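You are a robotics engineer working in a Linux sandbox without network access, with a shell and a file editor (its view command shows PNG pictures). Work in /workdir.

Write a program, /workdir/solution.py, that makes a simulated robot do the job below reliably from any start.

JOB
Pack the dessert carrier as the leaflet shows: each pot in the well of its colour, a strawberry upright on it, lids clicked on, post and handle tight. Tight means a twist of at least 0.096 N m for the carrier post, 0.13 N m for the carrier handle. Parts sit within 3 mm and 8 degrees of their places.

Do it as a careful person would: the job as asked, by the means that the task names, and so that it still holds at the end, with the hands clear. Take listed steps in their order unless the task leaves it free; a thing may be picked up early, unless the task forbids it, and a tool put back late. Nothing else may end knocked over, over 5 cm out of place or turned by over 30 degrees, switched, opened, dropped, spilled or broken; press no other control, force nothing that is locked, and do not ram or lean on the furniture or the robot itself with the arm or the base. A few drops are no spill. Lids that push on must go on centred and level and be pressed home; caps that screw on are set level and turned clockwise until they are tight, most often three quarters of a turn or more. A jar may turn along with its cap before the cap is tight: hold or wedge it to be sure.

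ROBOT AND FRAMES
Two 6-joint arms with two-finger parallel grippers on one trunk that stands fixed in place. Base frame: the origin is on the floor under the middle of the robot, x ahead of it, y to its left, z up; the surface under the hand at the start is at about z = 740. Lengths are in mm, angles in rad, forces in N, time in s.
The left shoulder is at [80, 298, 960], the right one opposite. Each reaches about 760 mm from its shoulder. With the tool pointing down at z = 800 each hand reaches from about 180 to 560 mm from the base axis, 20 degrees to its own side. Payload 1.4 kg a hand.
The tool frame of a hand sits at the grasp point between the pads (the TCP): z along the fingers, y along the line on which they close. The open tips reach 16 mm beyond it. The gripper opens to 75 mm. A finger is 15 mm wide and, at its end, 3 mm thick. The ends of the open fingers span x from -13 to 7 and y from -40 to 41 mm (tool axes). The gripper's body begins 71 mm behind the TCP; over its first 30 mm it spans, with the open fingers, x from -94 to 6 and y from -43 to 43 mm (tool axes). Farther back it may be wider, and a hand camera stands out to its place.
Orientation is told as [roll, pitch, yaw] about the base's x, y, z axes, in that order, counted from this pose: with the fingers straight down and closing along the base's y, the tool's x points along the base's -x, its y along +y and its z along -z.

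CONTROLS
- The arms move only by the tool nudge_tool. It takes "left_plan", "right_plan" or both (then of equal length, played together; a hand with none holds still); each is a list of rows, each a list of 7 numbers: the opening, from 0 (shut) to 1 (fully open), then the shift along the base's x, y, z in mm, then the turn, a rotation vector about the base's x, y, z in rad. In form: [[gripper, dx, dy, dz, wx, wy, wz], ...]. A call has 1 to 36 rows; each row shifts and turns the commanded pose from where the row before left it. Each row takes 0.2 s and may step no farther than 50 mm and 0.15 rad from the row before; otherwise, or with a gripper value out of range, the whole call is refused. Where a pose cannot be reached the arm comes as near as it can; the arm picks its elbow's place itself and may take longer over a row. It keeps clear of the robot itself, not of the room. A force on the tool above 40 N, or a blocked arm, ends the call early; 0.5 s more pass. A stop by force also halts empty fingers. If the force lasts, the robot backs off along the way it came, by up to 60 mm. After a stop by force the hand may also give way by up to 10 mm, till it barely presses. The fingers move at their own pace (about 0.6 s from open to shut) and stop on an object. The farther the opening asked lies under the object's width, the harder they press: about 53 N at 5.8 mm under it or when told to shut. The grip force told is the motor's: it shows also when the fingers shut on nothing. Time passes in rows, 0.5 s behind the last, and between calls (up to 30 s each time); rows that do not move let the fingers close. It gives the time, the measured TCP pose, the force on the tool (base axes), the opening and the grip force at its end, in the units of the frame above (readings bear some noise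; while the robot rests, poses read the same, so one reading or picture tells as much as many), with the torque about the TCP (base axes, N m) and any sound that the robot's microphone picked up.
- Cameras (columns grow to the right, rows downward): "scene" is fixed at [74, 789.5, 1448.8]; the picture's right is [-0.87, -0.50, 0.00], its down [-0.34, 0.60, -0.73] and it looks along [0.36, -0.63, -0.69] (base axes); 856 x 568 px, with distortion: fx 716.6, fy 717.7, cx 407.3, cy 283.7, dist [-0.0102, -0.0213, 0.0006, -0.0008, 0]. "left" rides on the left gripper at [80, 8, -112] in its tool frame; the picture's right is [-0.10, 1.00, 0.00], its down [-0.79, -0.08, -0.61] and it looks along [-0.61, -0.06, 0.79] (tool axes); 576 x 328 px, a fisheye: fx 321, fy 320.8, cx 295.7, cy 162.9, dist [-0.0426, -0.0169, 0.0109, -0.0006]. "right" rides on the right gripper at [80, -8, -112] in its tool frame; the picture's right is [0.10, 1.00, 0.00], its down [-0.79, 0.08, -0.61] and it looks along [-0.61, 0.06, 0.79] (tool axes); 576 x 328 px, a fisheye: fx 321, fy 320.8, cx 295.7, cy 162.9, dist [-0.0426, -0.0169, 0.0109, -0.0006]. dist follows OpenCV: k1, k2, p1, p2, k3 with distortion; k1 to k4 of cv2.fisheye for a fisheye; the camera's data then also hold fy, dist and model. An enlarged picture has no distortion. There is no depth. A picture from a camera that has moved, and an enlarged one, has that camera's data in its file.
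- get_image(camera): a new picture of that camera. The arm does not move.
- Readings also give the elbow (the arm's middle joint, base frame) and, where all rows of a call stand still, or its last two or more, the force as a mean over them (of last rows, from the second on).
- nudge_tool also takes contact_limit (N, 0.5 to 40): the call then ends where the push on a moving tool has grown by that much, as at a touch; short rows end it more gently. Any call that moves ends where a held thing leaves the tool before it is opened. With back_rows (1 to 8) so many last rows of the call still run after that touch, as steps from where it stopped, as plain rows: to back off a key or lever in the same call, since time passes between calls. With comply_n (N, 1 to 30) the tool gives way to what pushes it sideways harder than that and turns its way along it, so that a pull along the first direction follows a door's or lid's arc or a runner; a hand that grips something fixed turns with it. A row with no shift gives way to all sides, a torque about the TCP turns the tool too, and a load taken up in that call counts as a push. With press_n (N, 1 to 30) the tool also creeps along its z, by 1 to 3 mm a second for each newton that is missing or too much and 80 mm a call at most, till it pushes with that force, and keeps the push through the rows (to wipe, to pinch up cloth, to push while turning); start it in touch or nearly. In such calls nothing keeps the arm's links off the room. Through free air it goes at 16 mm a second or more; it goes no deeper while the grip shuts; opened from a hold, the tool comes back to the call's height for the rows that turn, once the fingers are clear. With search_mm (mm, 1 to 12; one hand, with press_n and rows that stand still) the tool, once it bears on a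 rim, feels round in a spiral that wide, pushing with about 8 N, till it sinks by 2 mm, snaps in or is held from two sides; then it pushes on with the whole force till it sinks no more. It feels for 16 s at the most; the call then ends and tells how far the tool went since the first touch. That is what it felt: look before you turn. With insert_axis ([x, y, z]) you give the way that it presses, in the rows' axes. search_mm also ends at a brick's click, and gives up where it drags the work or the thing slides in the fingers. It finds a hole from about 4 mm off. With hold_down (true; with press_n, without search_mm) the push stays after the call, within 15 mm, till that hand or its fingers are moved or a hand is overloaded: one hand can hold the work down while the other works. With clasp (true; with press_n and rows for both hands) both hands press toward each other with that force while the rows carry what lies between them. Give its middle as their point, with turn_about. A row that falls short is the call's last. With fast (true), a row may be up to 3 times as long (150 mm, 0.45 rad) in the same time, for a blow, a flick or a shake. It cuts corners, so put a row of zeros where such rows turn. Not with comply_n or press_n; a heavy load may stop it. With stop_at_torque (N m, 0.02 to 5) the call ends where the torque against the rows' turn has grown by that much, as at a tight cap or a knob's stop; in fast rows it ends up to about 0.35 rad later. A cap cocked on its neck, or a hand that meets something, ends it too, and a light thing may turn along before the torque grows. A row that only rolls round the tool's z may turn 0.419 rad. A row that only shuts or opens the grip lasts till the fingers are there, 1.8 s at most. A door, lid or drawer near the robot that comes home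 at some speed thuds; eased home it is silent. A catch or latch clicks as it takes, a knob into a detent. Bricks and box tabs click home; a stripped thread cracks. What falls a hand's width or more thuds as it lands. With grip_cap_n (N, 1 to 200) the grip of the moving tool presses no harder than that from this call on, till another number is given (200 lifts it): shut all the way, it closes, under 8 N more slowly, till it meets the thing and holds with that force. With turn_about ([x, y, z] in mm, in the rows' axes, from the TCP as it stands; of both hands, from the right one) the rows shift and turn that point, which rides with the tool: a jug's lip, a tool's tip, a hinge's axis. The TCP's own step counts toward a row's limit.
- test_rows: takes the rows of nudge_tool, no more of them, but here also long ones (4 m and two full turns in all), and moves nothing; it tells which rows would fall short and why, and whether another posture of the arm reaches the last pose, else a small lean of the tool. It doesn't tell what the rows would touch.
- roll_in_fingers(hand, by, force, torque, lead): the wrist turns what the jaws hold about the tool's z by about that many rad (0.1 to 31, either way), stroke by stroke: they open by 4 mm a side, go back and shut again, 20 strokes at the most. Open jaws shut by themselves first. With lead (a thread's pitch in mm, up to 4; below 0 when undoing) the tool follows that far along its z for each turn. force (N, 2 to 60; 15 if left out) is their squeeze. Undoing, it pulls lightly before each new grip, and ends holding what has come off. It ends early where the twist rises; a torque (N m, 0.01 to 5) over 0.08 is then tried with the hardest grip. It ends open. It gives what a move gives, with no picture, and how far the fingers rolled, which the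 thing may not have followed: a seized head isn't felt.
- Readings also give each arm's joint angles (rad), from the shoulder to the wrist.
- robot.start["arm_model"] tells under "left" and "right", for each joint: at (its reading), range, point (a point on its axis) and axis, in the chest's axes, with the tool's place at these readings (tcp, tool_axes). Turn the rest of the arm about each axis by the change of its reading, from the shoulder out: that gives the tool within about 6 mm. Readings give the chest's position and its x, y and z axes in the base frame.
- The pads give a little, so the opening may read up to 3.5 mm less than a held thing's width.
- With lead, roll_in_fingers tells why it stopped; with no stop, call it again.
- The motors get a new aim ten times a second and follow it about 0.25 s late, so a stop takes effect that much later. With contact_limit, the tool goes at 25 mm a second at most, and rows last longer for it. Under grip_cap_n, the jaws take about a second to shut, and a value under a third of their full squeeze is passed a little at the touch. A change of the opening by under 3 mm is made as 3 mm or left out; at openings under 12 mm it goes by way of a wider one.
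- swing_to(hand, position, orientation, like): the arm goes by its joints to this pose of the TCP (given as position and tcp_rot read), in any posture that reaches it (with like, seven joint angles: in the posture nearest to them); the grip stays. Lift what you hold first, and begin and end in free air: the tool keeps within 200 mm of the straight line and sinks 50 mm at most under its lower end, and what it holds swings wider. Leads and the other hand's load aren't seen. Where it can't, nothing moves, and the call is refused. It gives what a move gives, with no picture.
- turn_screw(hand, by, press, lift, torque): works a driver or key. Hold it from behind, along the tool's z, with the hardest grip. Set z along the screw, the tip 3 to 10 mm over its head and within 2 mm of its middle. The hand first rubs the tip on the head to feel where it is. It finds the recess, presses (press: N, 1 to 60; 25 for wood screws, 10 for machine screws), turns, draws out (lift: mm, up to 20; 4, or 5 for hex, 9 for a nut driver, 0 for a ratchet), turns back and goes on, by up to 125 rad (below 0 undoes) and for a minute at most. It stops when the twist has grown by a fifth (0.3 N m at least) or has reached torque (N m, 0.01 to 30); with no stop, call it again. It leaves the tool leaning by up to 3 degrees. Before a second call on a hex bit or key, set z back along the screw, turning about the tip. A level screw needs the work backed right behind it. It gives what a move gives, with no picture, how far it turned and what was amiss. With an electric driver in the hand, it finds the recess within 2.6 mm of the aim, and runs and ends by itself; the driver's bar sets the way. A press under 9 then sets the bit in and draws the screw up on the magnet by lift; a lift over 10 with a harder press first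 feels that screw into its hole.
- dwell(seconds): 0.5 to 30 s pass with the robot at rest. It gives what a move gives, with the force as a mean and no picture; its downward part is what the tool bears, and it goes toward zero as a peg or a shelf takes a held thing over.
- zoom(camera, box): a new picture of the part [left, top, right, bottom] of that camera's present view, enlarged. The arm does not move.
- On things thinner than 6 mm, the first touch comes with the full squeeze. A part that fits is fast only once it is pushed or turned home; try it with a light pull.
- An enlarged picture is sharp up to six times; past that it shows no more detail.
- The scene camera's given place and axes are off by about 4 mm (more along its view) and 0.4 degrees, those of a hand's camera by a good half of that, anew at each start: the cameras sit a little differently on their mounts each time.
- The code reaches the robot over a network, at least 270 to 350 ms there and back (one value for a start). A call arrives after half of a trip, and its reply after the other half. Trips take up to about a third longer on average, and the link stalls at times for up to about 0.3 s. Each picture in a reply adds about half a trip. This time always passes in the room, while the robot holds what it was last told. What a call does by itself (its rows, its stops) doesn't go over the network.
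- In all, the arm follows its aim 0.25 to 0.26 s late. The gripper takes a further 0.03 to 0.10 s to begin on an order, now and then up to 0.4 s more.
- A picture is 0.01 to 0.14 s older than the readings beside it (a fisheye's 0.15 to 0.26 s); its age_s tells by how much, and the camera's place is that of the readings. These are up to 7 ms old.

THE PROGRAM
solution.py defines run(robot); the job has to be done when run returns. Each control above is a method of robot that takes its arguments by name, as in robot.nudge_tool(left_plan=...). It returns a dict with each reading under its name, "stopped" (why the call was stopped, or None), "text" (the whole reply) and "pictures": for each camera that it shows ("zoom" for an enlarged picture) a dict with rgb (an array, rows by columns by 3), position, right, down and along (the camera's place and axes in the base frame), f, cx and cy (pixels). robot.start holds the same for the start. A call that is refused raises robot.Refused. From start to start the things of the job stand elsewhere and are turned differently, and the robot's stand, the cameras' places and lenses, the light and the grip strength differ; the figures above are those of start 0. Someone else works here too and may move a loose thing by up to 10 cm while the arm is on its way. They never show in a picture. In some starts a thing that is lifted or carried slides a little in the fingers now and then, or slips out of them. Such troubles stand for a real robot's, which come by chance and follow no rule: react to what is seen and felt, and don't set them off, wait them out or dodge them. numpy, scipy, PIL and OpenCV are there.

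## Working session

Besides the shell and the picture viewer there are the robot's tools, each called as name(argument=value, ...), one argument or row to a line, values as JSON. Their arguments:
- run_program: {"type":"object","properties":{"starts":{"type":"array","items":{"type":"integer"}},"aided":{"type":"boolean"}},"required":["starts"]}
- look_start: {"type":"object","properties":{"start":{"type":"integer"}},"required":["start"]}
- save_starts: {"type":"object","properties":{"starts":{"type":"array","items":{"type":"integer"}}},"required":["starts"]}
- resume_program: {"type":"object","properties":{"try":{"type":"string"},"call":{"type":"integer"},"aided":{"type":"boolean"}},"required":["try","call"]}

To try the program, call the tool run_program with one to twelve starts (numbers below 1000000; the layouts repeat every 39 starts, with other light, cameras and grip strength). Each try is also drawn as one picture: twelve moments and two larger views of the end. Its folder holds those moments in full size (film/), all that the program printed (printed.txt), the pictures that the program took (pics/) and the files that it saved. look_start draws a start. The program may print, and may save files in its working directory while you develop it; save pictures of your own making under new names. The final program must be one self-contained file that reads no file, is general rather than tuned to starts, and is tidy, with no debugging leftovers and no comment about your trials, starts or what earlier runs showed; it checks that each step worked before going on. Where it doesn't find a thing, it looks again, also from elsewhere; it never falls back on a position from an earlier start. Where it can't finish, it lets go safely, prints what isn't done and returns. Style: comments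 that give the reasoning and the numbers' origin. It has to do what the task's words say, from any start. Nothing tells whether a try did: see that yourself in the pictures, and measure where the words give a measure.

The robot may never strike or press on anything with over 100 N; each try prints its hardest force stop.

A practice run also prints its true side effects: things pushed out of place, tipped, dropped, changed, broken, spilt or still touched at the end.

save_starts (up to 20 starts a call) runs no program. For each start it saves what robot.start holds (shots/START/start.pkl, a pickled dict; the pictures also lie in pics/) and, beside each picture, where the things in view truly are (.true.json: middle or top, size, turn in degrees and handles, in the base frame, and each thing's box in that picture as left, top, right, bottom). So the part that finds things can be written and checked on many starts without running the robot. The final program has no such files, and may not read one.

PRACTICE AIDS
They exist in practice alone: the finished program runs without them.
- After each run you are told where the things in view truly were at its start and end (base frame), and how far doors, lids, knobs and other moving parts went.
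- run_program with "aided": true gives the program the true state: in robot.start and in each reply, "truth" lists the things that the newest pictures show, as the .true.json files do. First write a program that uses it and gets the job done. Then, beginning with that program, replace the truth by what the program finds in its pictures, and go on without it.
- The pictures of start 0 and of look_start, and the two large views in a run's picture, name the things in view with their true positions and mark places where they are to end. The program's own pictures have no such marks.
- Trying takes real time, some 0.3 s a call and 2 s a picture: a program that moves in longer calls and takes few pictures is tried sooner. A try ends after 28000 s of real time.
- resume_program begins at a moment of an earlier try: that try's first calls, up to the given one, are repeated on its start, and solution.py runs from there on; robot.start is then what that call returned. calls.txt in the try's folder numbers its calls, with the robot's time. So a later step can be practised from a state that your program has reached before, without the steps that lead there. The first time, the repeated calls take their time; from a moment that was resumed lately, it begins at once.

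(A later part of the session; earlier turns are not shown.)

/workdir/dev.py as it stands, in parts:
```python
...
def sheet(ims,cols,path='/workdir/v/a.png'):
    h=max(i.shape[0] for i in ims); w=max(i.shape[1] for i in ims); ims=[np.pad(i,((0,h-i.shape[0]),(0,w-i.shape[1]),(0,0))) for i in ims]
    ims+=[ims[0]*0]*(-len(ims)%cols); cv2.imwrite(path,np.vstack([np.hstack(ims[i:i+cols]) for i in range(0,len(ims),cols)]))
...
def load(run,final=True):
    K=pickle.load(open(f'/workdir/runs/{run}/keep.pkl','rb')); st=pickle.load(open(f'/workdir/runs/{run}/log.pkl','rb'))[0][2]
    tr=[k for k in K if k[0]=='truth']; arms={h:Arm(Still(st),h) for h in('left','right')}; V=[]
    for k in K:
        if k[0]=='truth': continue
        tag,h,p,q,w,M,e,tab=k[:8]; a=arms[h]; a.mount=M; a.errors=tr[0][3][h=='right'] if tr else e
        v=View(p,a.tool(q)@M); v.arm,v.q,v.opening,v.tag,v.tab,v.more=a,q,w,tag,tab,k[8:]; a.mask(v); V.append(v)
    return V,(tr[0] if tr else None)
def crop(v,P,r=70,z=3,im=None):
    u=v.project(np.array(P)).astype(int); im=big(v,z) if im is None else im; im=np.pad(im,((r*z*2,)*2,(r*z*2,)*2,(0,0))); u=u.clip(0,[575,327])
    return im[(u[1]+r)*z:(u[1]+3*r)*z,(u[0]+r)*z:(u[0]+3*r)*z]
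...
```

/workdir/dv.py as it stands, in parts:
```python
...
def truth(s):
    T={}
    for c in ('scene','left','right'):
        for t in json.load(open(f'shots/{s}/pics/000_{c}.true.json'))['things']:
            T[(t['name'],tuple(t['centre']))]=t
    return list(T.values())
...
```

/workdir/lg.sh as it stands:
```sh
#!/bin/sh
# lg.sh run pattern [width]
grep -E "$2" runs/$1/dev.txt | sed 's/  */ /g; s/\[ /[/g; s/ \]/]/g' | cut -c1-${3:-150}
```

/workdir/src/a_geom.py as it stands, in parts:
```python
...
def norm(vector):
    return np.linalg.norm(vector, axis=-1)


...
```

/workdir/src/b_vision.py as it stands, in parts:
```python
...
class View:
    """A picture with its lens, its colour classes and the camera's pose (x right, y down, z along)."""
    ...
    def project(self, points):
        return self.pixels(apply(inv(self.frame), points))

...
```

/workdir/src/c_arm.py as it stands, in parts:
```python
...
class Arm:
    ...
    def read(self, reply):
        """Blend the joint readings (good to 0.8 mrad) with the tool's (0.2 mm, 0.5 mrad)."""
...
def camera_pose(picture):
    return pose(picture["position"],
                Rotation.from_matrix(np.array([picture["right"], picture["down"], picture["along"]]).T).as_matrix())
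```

View /workdir/start0/pics/000_scene.png

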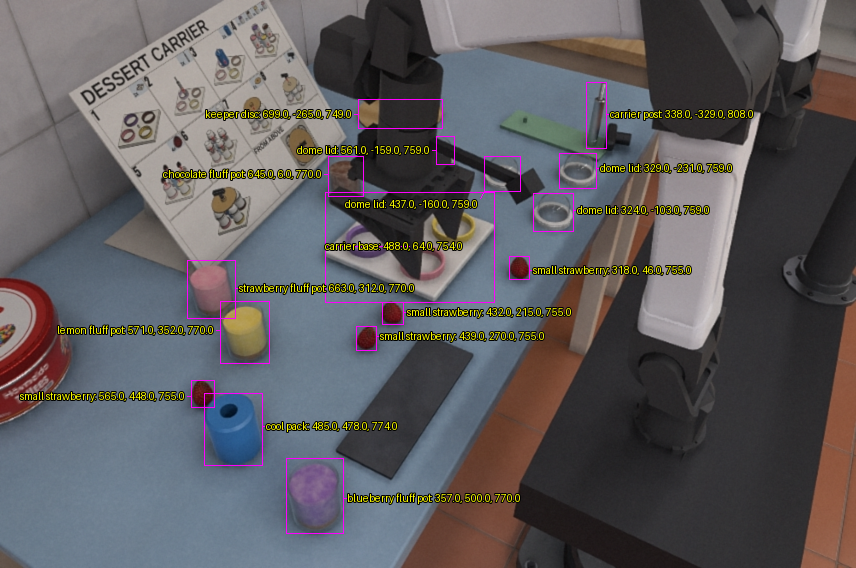

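```bash
cd /workdir && ls runs runs/012_* | head -60; cat t_lay.py; python3 - <<'E'
from dv import *
for t in truth(0): print({k:v for k,v in t.items() if k!='box'})
E
```

```text
runs:
002_start1
004_start0
005_start2
006_start0
006_start8
007_start25
007_start9
008_start10
008_start15
008_start2
009_start0
009_start12
009_start17
009_start20
009_start26
009_start3
009_start5
009_start8
010_start19
010_start2
010_start8
010_start9
011_start2
011_start8
011_start9
012_start8
012_start9

runs/012_start8:
calls.txt
dev.txt
film
film.png
keep.pkl
log.pkl
pics
printed.txt
solution.py

runs/012_start9:
calls.txt
dev.txt
film
film.png
keep.pkl
log.pkl
pics
printed.txt
solution.py
exec(open('dev.py').read()); import dv
st=start(0); print(np.array(st['arm_model']['right']['range']).T, np.array(st['arm_model']['left']['range']).T)
a=Arm(Still(st),'right')
for z in(790,850,915,960,1000):
    print(z,[ (lambda r:(r.min(),r.max()) if len(r) else None)(np.array([r for r in range(60,760,10) if a.room(a.solve(pose(a.root*[1,1,0]+[r,0,z],hand_axes(0,l))))>0])) for l in(-.3,0,.26,.52,.87)])
for s in range(39):
    T=dv.truth(s); b=[t for t in T if t['name']=='carrier base']
    if not b: print(s,'no base'); continue
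    c=np.array(b[0]['centre'][:2]); d=[norm(c-[60,y]) for y in(300,-300)]
    near=[(t['name'].split()[-1][:5],int(t['centre'][0]),int(t['centre'][1])) for t in T if t['name']!='carrier base' and t['centre'][0]<520 and abs(t['centre'][1])<135]
    print(s,c.astype(int),int(wrap(b[0]['yaw'],90)),np.array(d).astype(int),near)
{'name': 'carrier base', 'centre': [488.0, 64.0, 754.0], 'size': [190.0, 190.0, 28.0], 'yaw': -92.0, 'tilt': 0, 'foot_top_z': [740.0, 768.0]}
{'name': 'strawberry fluff pot', 'centre': [663.0, 312.0, 770.0], 'size': [54.0, 54.0, 60.0], 'yaw': -180.0, 'tilt': 0, 'foot_top_z': [740.0, 800.0]}
{'name': 'small strawberry', 'centre': [439.0, 270.0, 755.0], 'size': [27.0, 28.0, 30.0], 'yaw': -127.0, 'tilt': 0, 'foot_top_z': [740.0, 770.0]}
{'name': 'lemon fluff pot', 'centre': [571.0, 352.0, 770.0], 'size': [54.0, 54.0, 60.0], 'yaw': -135.0, 'tilt': 0, 'foot_top_z': [740.0, 800.0]}
{'name': 'small strawberry', 'centre': [432.0, 215.0, 755.0], 'size': [27.0, 28.0, 30.0], 'yaw': -5.0, 'tilt': 0, 'foot_top_z': [740.0, 770.0]}
{'name': 'chocolate fluff pot', 'centre': [645.0, 6.0, 770.0], 'size': [54.0, 54.0, 60.0], 'yaw': 83.0, 'tilt': 0, 'foot_top_z': [740.0, 800.0]}
{'name': 'small strawberry', 'centre': [565.0, 448.0, 755.0], 'size': [27.0, 28.0, 30.0], 'yaw': -69.0, 'tilt': 0, 'foot_top_z': [740.0, 770.0]}
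{'name': 'blueberry fluff pot', 'centre': [357.0, 500.0, 770.0], 'size': [54.0, 54.0, 60.0], 'yaw': -40.0, 'tilt': 0, 'foot_top_z': [740.0, 800.0]}
{'name': 'small strawberry', 'centre': [318.0, 46.0, 755.0], 'size': [27.0, 28.0, 30.0], 'yaw': -50.0, 'tilt': 0, 'foot_top_z': [740.0, 770.0]}
{'name': 'cool pack', 'centre': [485.0, 478.0, 774.0], 'size': [54.0, 54.0, 68.0], 'yaw': 92.0, 'tilt': 0, 'foot_top_z': [740.0, 808.0]}
{'name': 'keeper disc', 'centre': [699.0, -265.0, 749.0], 'size': [164.0, 164.0, 18.0], 'yaw': -178.0, 'tilt': 0, 'foot_top_z': [740.0, 758.0]}
{'name': 'dome lid', 'centre': [324.0, -103.0, 759.0], 'size': [61.0, 61.0, 38.0], 'yaw': -53.0, 'tilt': 0, 'foot_top_z': [740.0, 778.0]}
{'name': 'dome lid', 'centre': [561.0, -159.0, 759.0], 'size': [61.0, 61.0, 38.0], 'yaw': -169.0, 'tilt': 0, 'foot_top_z': [740.0, 778.0]}
{'name': 'dome lid', 'centre': [437.0, -160.0, 759.0], 'size': [61.0, 61.0, 38.0], 'yaw': 138.0, 'tilt': 0, 'foot_top_z': [740.0, 778.0]}
{'name': 'dome lid', 'centre': [329.0, -231.0, 759.0], 'size': [61.0, 61.0, 38.0], 'yaw': -142.0, 'tilt': 0, 'foot_top_z': [740.0, 778.0]}
{'name': 'carrier post', 'centre': [338.0, -329.0, 808.0], 'size': [18.0, 18.0, 121.0], 'yaw': -96.0, 'tilt': 0, 'foot_top_z': [748.0, 869.0]}
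```

```bash
cd /workdir && ./lg.sh 011_start8 'turn|pull|CHECK|stroke' 170 | head -50; grep -n "screw" -A12 runs/011_start8/printed.txt | head -20; python3 - <<'E'
import pickle
L=pickle.load(open('runs/011_start8/log.pkl','rb'))
print(L[100][2]['text'])
E
```

```text
51 stroke 20 2.2689280275926285
60 turn0 200 [-0.88 -0.47 9.77 0.04 0.35 0.28] lag [-2.95 33.41 -1.37 4.98 -3.79 19.01] F [-2.4 -1.3 3.] T [0.05 -0.07 0.06] 16.6 29.1
61 pull [0.22 0.04 1.15 0. -0. -0.] [-0.8 -0.2 -6.6]
62 pull2 [-0.79 0.19 1.48 0. 0. 0.] [-1.4 -0.1 -7.3]
71 turn1 400 [0.55 -3.27 8.47 -0.54 -0.11 0.39] lag [9.89 25.85 -13.4 9.77 -17.51 19.45] F [0.1 -2. 1.1] T [-0.06 0.05 0.04] 17.0 13.8
80 turn2 600 [-0.17 -1.25 8.23 0.08 0.12 0.37] lag [-1.9 28.86 -16.43 14.03 -6.85 21.71] F [-1.3 -1. 1.2] T [-0.04 0.06 0.02] 17.2 13.1
88 turn3 800 [-0.85 -0.92 7.77 -0.09 0.31 -0.04] lag [-3.93 24.29 -7.76 3.03 -6.55 12.81] F [-1.7 -1.3 0.4] T [0.01 0.06 0.06] 17.2 13.9
97 turn4 1000 [-0.82 -1.42 6.91 0.01 0.27 0.14] lag [-2.4 28.86 -15.68 9.59 -6.34 17.78] F [-1.5 -1.6 0.5] T [-0.07 0.09 0.04] 17.2 13.5
105 turn5 1029 [-0.63 1.49 7.79 0.4 0.06 0.3] lag [5.53 -14.86 15.66 -7.01 14.77 16.43] F [0.1 1.4 1.1] T [0.01 -0.03 0.05] 17.0 13.5
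106 turn5 1057 [-1.08 1.29 7.54 0.29 0.23 0.26] lag [5.42 -17.51 19.52 -8.95 14.98 14.8] F [1.7 0.9 -0.7] T [0.02 0.04 0.03] 17.0 13.6
107 turn5 1086 [-1.28 1.77 7.42 0.6 0.23 0.36] lag [6.95 -13.55 12.71 -1.29 19.62 16.5] F [0.5 1.8 0.3] T [0.01 0. 0.03] 17.0 13.5
108 turn5 1114 [-1.74 1.8 6.7 0.52 0.45 0.34] lag [6.63 27.18 -11.66 16.13 20.67 16.13] F [-2.1 -0.3 2.2] T [0.05 -0.07 0.05] 17.0 13.2
109 turn5 1143 [-2. 2.05 6.74 0.53 0.55 0.03] lag [6.98 25.89 -9.13 11.56 20.46 11.5] F [-1.6 -0.6 2.4] T [0.02 0.05 0.09] 16.9 14.1
110 turn5 1171 [-0.47 -0.08 6.76 0.36 0.37 0.14] lag [-0.4 28.13 -12.69 12.79 16.49 19.06] F [-2.3 -1.3 0.5] T [0. 0.02 0.01] 16.9 13.8
111 turn5 1200 [-1.37 -0.73 6.5 -0.06 0.45 0.21] lag [-3.67 24.26 -7.39 2.43 -5.38 17.73] F [-1.8 -1.1 0.2] T [-0.06 0. 0.04] 16.9 13.5
120 turn6 1229 [-3.43 -3.35 2.43 -0.78 0.92 0.32] lag [5.94 -32.75 25.07 -23.47 8.81 18.21] F [2.5 0.5 -0.1] T [-0.01 0.05 0.03] 44.1 0.0
121 turn6 1257 [-2.76 -3.78 3.18 -0.42 0.67 -0.12] lag [9.06 -22.87 12.66 -10.29 10.02 13.13] F [1.1 1.3 0.1] T [0.01 0.02 0.03] 44.1 0.1
122 turn6 1286 [-3.69 -4.73 2.43 -0.62 0.92 0.17] lag [9.46 -25.6 14.66 -14.13 11.34 18.21] F [1.5 1.1 0.] T [-0.02 0.04 0.] 44.1 0.1
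123 turn6 1314 [-4.07 -4.39 2.01 -0.68 0.94 -0.11] lag [7.8 18. -13. 6.28 8.91 11.93] F [-2. -1. -0.1] T [-0.01 -0.02 0.01] 44.1 0.0
124 turn6 1343 [-3.49 -4.79 1.29 -0.62 0.84 0.04] lag [8.96 19.55 -18.81 11.83 9.11 16.23] F [-1.8 -1.3 0.] T [0.02 0.01 0.01] 44.1 0.0
125 turn6 1371 [-1.9 -4.88 2.32 -0.56 0.72 -0.16] lag [1.18 19.67 -14.91 7.67 8.02 15.32] F [-1.8 -1.6 -0.4] T [0.02 -0.01 0.02] 44.1 0.1
126 turn6 1400 [-1.39 -3.11 2.45 -0.36 0.61 0.06] lag [-0.85 19.34 -13.65 8.33 -8.17 17.65] F [-2.2 -2. -0.2] T [0. -0.01 0.03] 44.1 0.0
135 turn7 1429 [-3.68 -3.28 1.97 -0.53 0.79 0.17] lag [6.62 -26.01 14.81 -14.64 10.67 16.] F [2. 0.2 -0.6] T [-0.03 0. 0.03] 43.9 0.0
136 turn7 1457 [-3.02 -4.87 0.73 -0.6 0.68 0.08] lag [9.08 -24.57 7.99 -6.18 8.62 17.] F [2.4 1.2 0.3] T [-0.02 0.01 0.04] 43.9 0.0
137 turn7 1486 [-4.36 -5.67 1.06 -0.68 0.78 -0.17] lag [8.47 -21.13 3.97 -6.59 7.27 12.18] F [1.6 1.2 0.1] T [0.04 0.07 0.02] 43.9 0.0
138 turn7 1514 [-2.58 -4.46 0.59 -0.46 0.93 0.] lag [12.14 16.46 -14.07 12.34 12.96 17.55] F [-0.7 -1.6 -1.3] T [0. -0.02 0.02] 43.9 0.2
139 turn7 1543 [-4.24 -2.62 -0.23 -0.41 0.94 0.07] lag [6.4 16.55 -17.48 14.12 12.47 13.53] F [-1.9 -2.5 -0.5] T [0.01 0.04 0.01] 43.9 0.1
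140 turn7 1571 [-2.65 -3.83 1.18 -0.37 0.78 -0.22] lag [0.49 20.2 -17.71 10.47 10.89 13.12] F [-1.6 -2.3 -1.] T [0.02 0.01 0.] 43.9 0.2
141 turn7 1600 [-1.37 -2.78 1.05 -0.48 0.46 -0.2] lag [-3.26 17.9 -14.26 8.74 -10.74 10.07] F [-2.3 -1.8 0.2] T [-0.03 -0.03 0.02] 43.9 0.0
150 turn8 1629 [-3.78 -1.93 1.04 -0.48 0.88 0.2] lag [5.11 -30.52 20.19 -16.14 12.41 14.93] F [3.1 1.4 -0.4] T [0.01 -0.01 0.] 44.5 0.1
151 turn8 1657 [-2.28 -5.54 -0.21 -0.82 0.83 0.02] lag [10.64 -31.46 17.33 -13.31 7.6 17.9] F [2.4 1.6 -0.9] T [0. 0.02 0.04] 44.5 0.0
152 turn8 1686 [-3.91 -5.21 0.43 -0.38 0.93 -0.23] lag [12.14 -21.52 4.84 -4.9 13.43 13.17] F [2.1 0.4 0.1] T [-0.04 0.03 0.02] 44.5 0.1
153 turn8 1714 [-4.41 -5.67 0.07 -0.75 1.13 -0.02] lag [10.36 16.48 -13.85 6.16 10.97 15.88] F [-1.1 -1.9 -0.5] T [0.01 0.04 0.02] 44.5 0.0
154 turn8 1743 [-3.54 -5.2 0.31 -0.63 0.97 -0.02] lag [10.35 18.06 -15.76 8.78 10.35 16.6] F [-1.6 -1.6 -0.4] T [0.04 0. 0.03] 44.5 0.1
155 turn8 1771 [-2.88 -2.28 0.85 -0.15 0.78 -0.16] lag [9.55 20.18 -16.97 12.37 13.64 12.58] F [-2.2 -2.2 -0.1] T [0. 0.01 -0.04] 44.5 0.1
156 turn8 1800 [-1.05 -3.44 0.59 -0.3 0.47 -0.33] lag [0.17 21.07 -19.48 13.15 -8.7 11.32] F [-2.2 -1.4 -0.7] T [-0.04 -0.01 0.] 44.5 0.1
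166 turn9 1829 [-2.75 -1.7 0.1 -0.45 0.85 0.07] lag [6.29 -33.35 23.12 -15.08 12.73 13.79] F [0.9 1.6 -0.5] T [0.01 0.02 0.07] 44.5 0.1
167 turn9 1857 [-2.15 -4.93 0.2 -0.5 0.71 -0.2] lag [11.7 -25.27 11.52 -7.47 10.22 14.54] F [2. 1.4 1.1] T [-0.05 0. 0.01] 44.5 0.2
168 turn9 1886 [-3.88 -4.3 -0.77 -0.49 0.76 -0.24] lag [8.18 -23.55 5.1 -1.55 9.32 10.06] F [2.4 1. 0.3] T [0.03 0.01 0.02] 44.5 0.0
169 turn9 1914 [-5.37 -5.42 -0.83 -0.51 1.22 0.13] lag [11.32 19.69 -20.58 11.96 15.99 18.17] F [-1.3 -1.1 0.2] T [0.04 -0.01 0.] 44.5 0.0
170 turn9 1943 [-3.76 -4.63 -1.06 -0.46 0.88 -0.14] lag [10.13 19.68 -21.99 16.29 10.9 13.65] F [-1.6 -1.5 -0.5] T [0.03 -0.02 0.05] 44.5 0.1
171 turn9 1971 [-2.65 -3.54 0.1 -0.48 0.68 0.01] lag [7.76 19.05 -16.28 11.18 8. 14.86] F [-1.6 -2. -1.] T [-0.01 -0.01 0.01] 44.5 0.1
172 turn9 2000 [-0.98 -2.71 -0.12 -0.26 0.53 -0.26] lag [-0.12 18.1 -15.33 11.78 -7.96 12.36] F [-1.7 -1.7 -0.7] T [0.02 -0.03 0.02] 44.5 0.0
178 CHECK post 0.76 58 [0.23 0.11 0.09 0.44 0.03 -0.]
202 CHECK cool pack 0.76 47 [0.25 -0.42 -0.55 -0.1 -0.09 -0.]
227 CHECK purple pot 0.78 47 [-0.71 0.31 -0.42 0.35 0.01 -0.]
248 CHECK pink pot 1.0 27 [0.01 -0.11 -0.28 -0.04 0.1 -0.]
269 CHECK yellow pot 1.0 26 [-0.22 0.33 -0.34 -0.19 -0.08 -0.]
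293 CHECK brown pot 0.82 49 [-0.16 0.61 -0.67 0.26 0.12 0.]
t: 262.5
left_position: [255.3, 402.4, 1018.9]
left_tcp_rot: [0.005, -0.021, 0.466]
left_force: [0.1, -1.3, -0.1]
left_mean force: [-0.07, -0.08, -0.09]
left_torque: [0.01, 0.02, -0.03]
left_width: 75.0
left_gripper_force: 0.2
left_joint angles: [-0.478, -0.038, 0.0, 1.705, 1.456, 1.576, -0.01]
left_elbow: [68.9, 305.0, 1223.9]
right_position: [375.8, -38.1, 861.2]
right_tcp_rot: [0.009, -0.302, 2.368]
right_force: [-2.6, -1.1, 0.5]
right_mean force: [-2.24, -1.0, -0.06]
right_torque: [-0.03, -0.01, -0.02]
right_width: 34.1
right_gripper_force: 0.0
right_joint angles: [0.675, 0.62, 0.0, 1.464, 1.105, 1.272, -1.702]
right_elbow: [194.9, -191.9, 1174.9]
right joints allow a turn about the tool's z of: [3.84, -0.175]
chest position: [-0.1, 0.1, 959.9]
chest axes: [[1.0, 0.0, 0.0], [0.0, 1.0, 0.0], [0.0, 0.0, 1.0]]
```

```bash
cd /workdir && cat ex8.py; for r in 012_start8 012_start9; do cut -c1-200 runs/$r/dev.txt | grep -vE "travel|cal |world|base|held|near|hover|sink|plan" | sed 's/  */ /g' | head -40; done; python3 - <<'E'
import pickle
L=pickle.load(open('runs/011_start8/log.pkl','rb'))
print(L[100][2].keys())
E
```

```text
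def run(robot):
    W=Hands(robot); a=W.arms[0]
    T=pose(a.root*[1,1,0]+430*heading(-.2)+930*UP,hand_axes(-.2,.26)); a.glide(a.sweep(a.q,a.solve(T))); a.rest()
    for j,n in((1,26),(2,26),(3,20),(4,16)):
        c=a.command.copy()
        for way in(1,-1):
            for k in range(n):
                c[j]+=way*(.003 if k>2 else (.008 if j==1 else .004)*(1+(way<0))); a.send([c.copy()],still=0 if k%2 else 1)
        a.rest()
    c=a.command.copy()
    for j in (2,3):
      for step in (.02,.01,.01,.01,.02,.02,.02,.04,.04):
        c[j]+=step*(1 if j==2 else -1); a.send([c.copy()],still=0); a.send([c.copy()],still=4)
dict_keys(['stopped', 'text', 't', 'left_position', 'left_tcp_rot', 'left_force', 'left_mean force', 'left_torque', 'left_width', 'left_gripper_force', 'left_joint angles', 'left_elbow', 'right_position', 'right_tcp_rot', 'right_force', 'right_mean force', 'right_torque', 'right_width', 'right_gripper_force', 'right_joint angles', 'right_elbow', "right joints allow a turn about the tool's z of", 'chest position', 'chest axes', 'truth', 'pictures'])
```

```bash
cd /workdir && cat > t_l2.py <<'E'
import dv, numpy as np
for s in range(39):
    T=dv.truth(s); b=[t for t in T if t['name']=='carrier base']
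    c=np.array(b[0]['centre'][:2]) if b else np.zeros(2); d=[int(np.linalg.norm(c-[60,y])) for y in(300,-300)]
    f=lambda n:[(*map(int,t['centre']),int(t['yaw']),t['tilt']) for t in T if n in t['name']]
    print(s,c.astype(int),d,'H',f('handle'),'P',[x[:2] for x in f('post')],'D',[x[:2] for x in f('disc')],'tilted',[(t['name'],t['tilt']) for t in T if t['tilt']>3 and 'handle' not in t['name']])
E
python3 t_l2.py
```

```text
0 [488  64] [488, 561] H [] P [(338, -329)] D [(699, -265)] tilted []
1 [363  88] [369, 492] H [] P [(244, -271)] D [(497, -133)] tilted []
2 [466 -43] [531, 480] H [] P [(344, -420)] D [(588, -255)] tilted []
3 [500 105] [481, 598] H [] P [(294, -270)] D [(566, -146)] tilted []
4 [444 -79] [539, 443] H [] P [(332, -409)] D [(584, -275)] tilted []
5 [443  56] [454, 522] H [] P [(244, -324)] D [(471, -181)] tilted [('small strawberry', 121)]
6 [477  65] [478, 554] H [] P [(372, -330)] D [(543, -188)] tilted []
7 [424  50] [441, 504] H [] P [(355, -320)] D [(534, -175)] tilted []
8 [375 -35] [459, 411] H [] P [(358, -481)] D [(560, -286)] tilted []
9 [410 -34] [483, 439] H [] P [(356, -434)] D [(541, -260)] tilted []
10 [294  18] [366, 394] H [] P [(244, -370)] D [(540, -196)] tilted []
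11 [432 110] [417, 553] H [] P [(277, -265)] D [(529, -114)] tilted []
12 [524  50] [527, 581] H [] P [(394, -320)] D [(592, -167)] tilted []
13 [493  71] [489, 570] H [] P [(365, -373)] D [(550, -178)] tilted []
14 [445  58] [454, 525] H [] P [(294, -320)] D [(504, -178)] tilted []
15 [423 -72] [519, 428] H [] P [(365, -361)] D [(655, -263)] tilted []
16 [483  80] [476, 568] H [] P [(344, -270)] D [(578, -122)] tilted []
17 [513 -55] [575, 515] H [] P [(386, -444)] D [(669, -293)] tilted []
18 [453  93] [444, 555] H [] P [(344, -270)] D [(602, -120)] tilted []
19 [399  39] [427, 479] H [] P [(255, -309)] D [(495, -170)] tilted []
20 [513 102] [494, 605] H [] P [(314, -368)] D [(634, -256)] tilted []
21 [466  91] [456, 563] H [] P [(246, -297)] D [(505, -154)] tilted []
22 [443 -50] [518, 457] H [] P [(363, -461)] D [(584, -275)] tilted []
23 [326  66] [354, 452] H [] P [(331, -317)] D [(510, -179)] tilted []
24 [415 141] [388, 566] H [] P [(287, -252)] D [(539, -76)] tilted []
25 [513 -26] [558, 529] H [] P [(394, -420)] D [(634, -275)] tilted []
26 [469  92] [458, 566] H [] P [(318, -260)] D [(567, -106)] tilted []
27 [517  19] [536, 557] H [] P [(417, -343)] D [(644, -187)] tilted []
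28 [482  88] [472, 573] H [] P [(344, -270)] D [(593, -117)] tilted []
29 [461 -16] [510, 491] H [] P [(340, -400)] D [(579, -237)] tilted []
30 [429  33] [455, 497] H [] P [(294, -320)] D [(536, -165)] tilted []
31 [443  61] [451, 526] H [] P [(287, -324)] D [(532, -157)] tilted []
32 [524  50] [527, 581] H [] P [(394, -320)] D [(650, -166)] tilted []
33 [626  54] [617, 667] H [] P [(389, -364)] D [(648, -209)] tilted []
34 [451 -24] [507, 478] H [] P [(416, -438)] D [(527, -253)] tilted []
35 [511 102] [492, 604] H [] P [(386, -276)] D [(607, -108)] tilted []
36 [474   0] [511, 511] H [] P [(314, -403)] D [(584, -224)] tilted []
37 [465  32] [485, 523] H [] P [(347, -311)] D [(594, -172)] tilted []
38 [ 424 -100] [540, 415] H [] P [(386, -492)] D [(534, -344)] tilted []
```

```bash
cd /workdir && cat > t_h3.py <<'E'
exec(open('dev.py').read())
ims=[]
for r in sorted(glob.glob('runs/009_*')+glob.glob('runs/010_*')+glob.glob('runs/008_*')):
    r=r[5:]
    L=pickle.load(open(f'runs/{r}/log.pkl','rb')); seen=None; best=None
    for n,k,rep in L:
        T=rep.get('truth')
        if not T: continue
        for t in (T['things'] if isinstance(T,dict) else T):
            if 'handle' in t['name']:
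                seen=t
                for c,p in rep.get('pictures',{}).items():
                    if c in('left','right'):
                        d=norm(np.array(p['position'])-t['centre']); v=View(p,camera_pose(p)); uv=v.project(np.array(t['centre']))
                        if 70<uv[0]<500 and 50<uv[1]<200 and(best is None or d<best[0]): best=(d,v,t['centre'])
    print(r,seen and {k:v for k,v in seen.items() if k in('centre','yaw','tilt','foot_top_z')})
    if best: ims.append(crop(best[1],best[2],70,2))
sheet(ims,5)
E
python3 t_h3.py
```

```text
008_start10 None
008_start15 None
008_start2 None
009_start0 None
009_start12 {'centre': [381.0, -420.0, 751.0], 'yaw': 97.0, 'tilt': 93, 'foot_top_z': [739.0, 763.0]}
009_start17 None
009_start20 None
009_start26 {'centre': [552.0, -301.0, 751.0], 'yaw': -40.0, 'tilt': 93, 'foot_top_z': [739.0, 763.0]}
009_start3 None
009_start5 {'centre': [211.0, -447.0, 751.0], 'yaw': 14.0, 'tilt': 93, 'foot_top_z': [739.0, 763.0]}
009_start8 {'centre': [436.0, -461.0, 759.0], 'yaw': -4.0, 'tilt': 93, 'foot_top_z': [747.0, 771.0]}
010_start19 None
010_start2 None
010_start8 {'centre': [436.0, -461.0, 759.0], 'yaw': -4.0, 'tilt': 93, 'foot_top_z': [747.0, 771.0]}
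010_start9 {'centre': [420.0, -447.0, 759.0], 'yaw': 0.0, 'tilt': 93, 'foot_top_z': [747.0, 771.0]}
```

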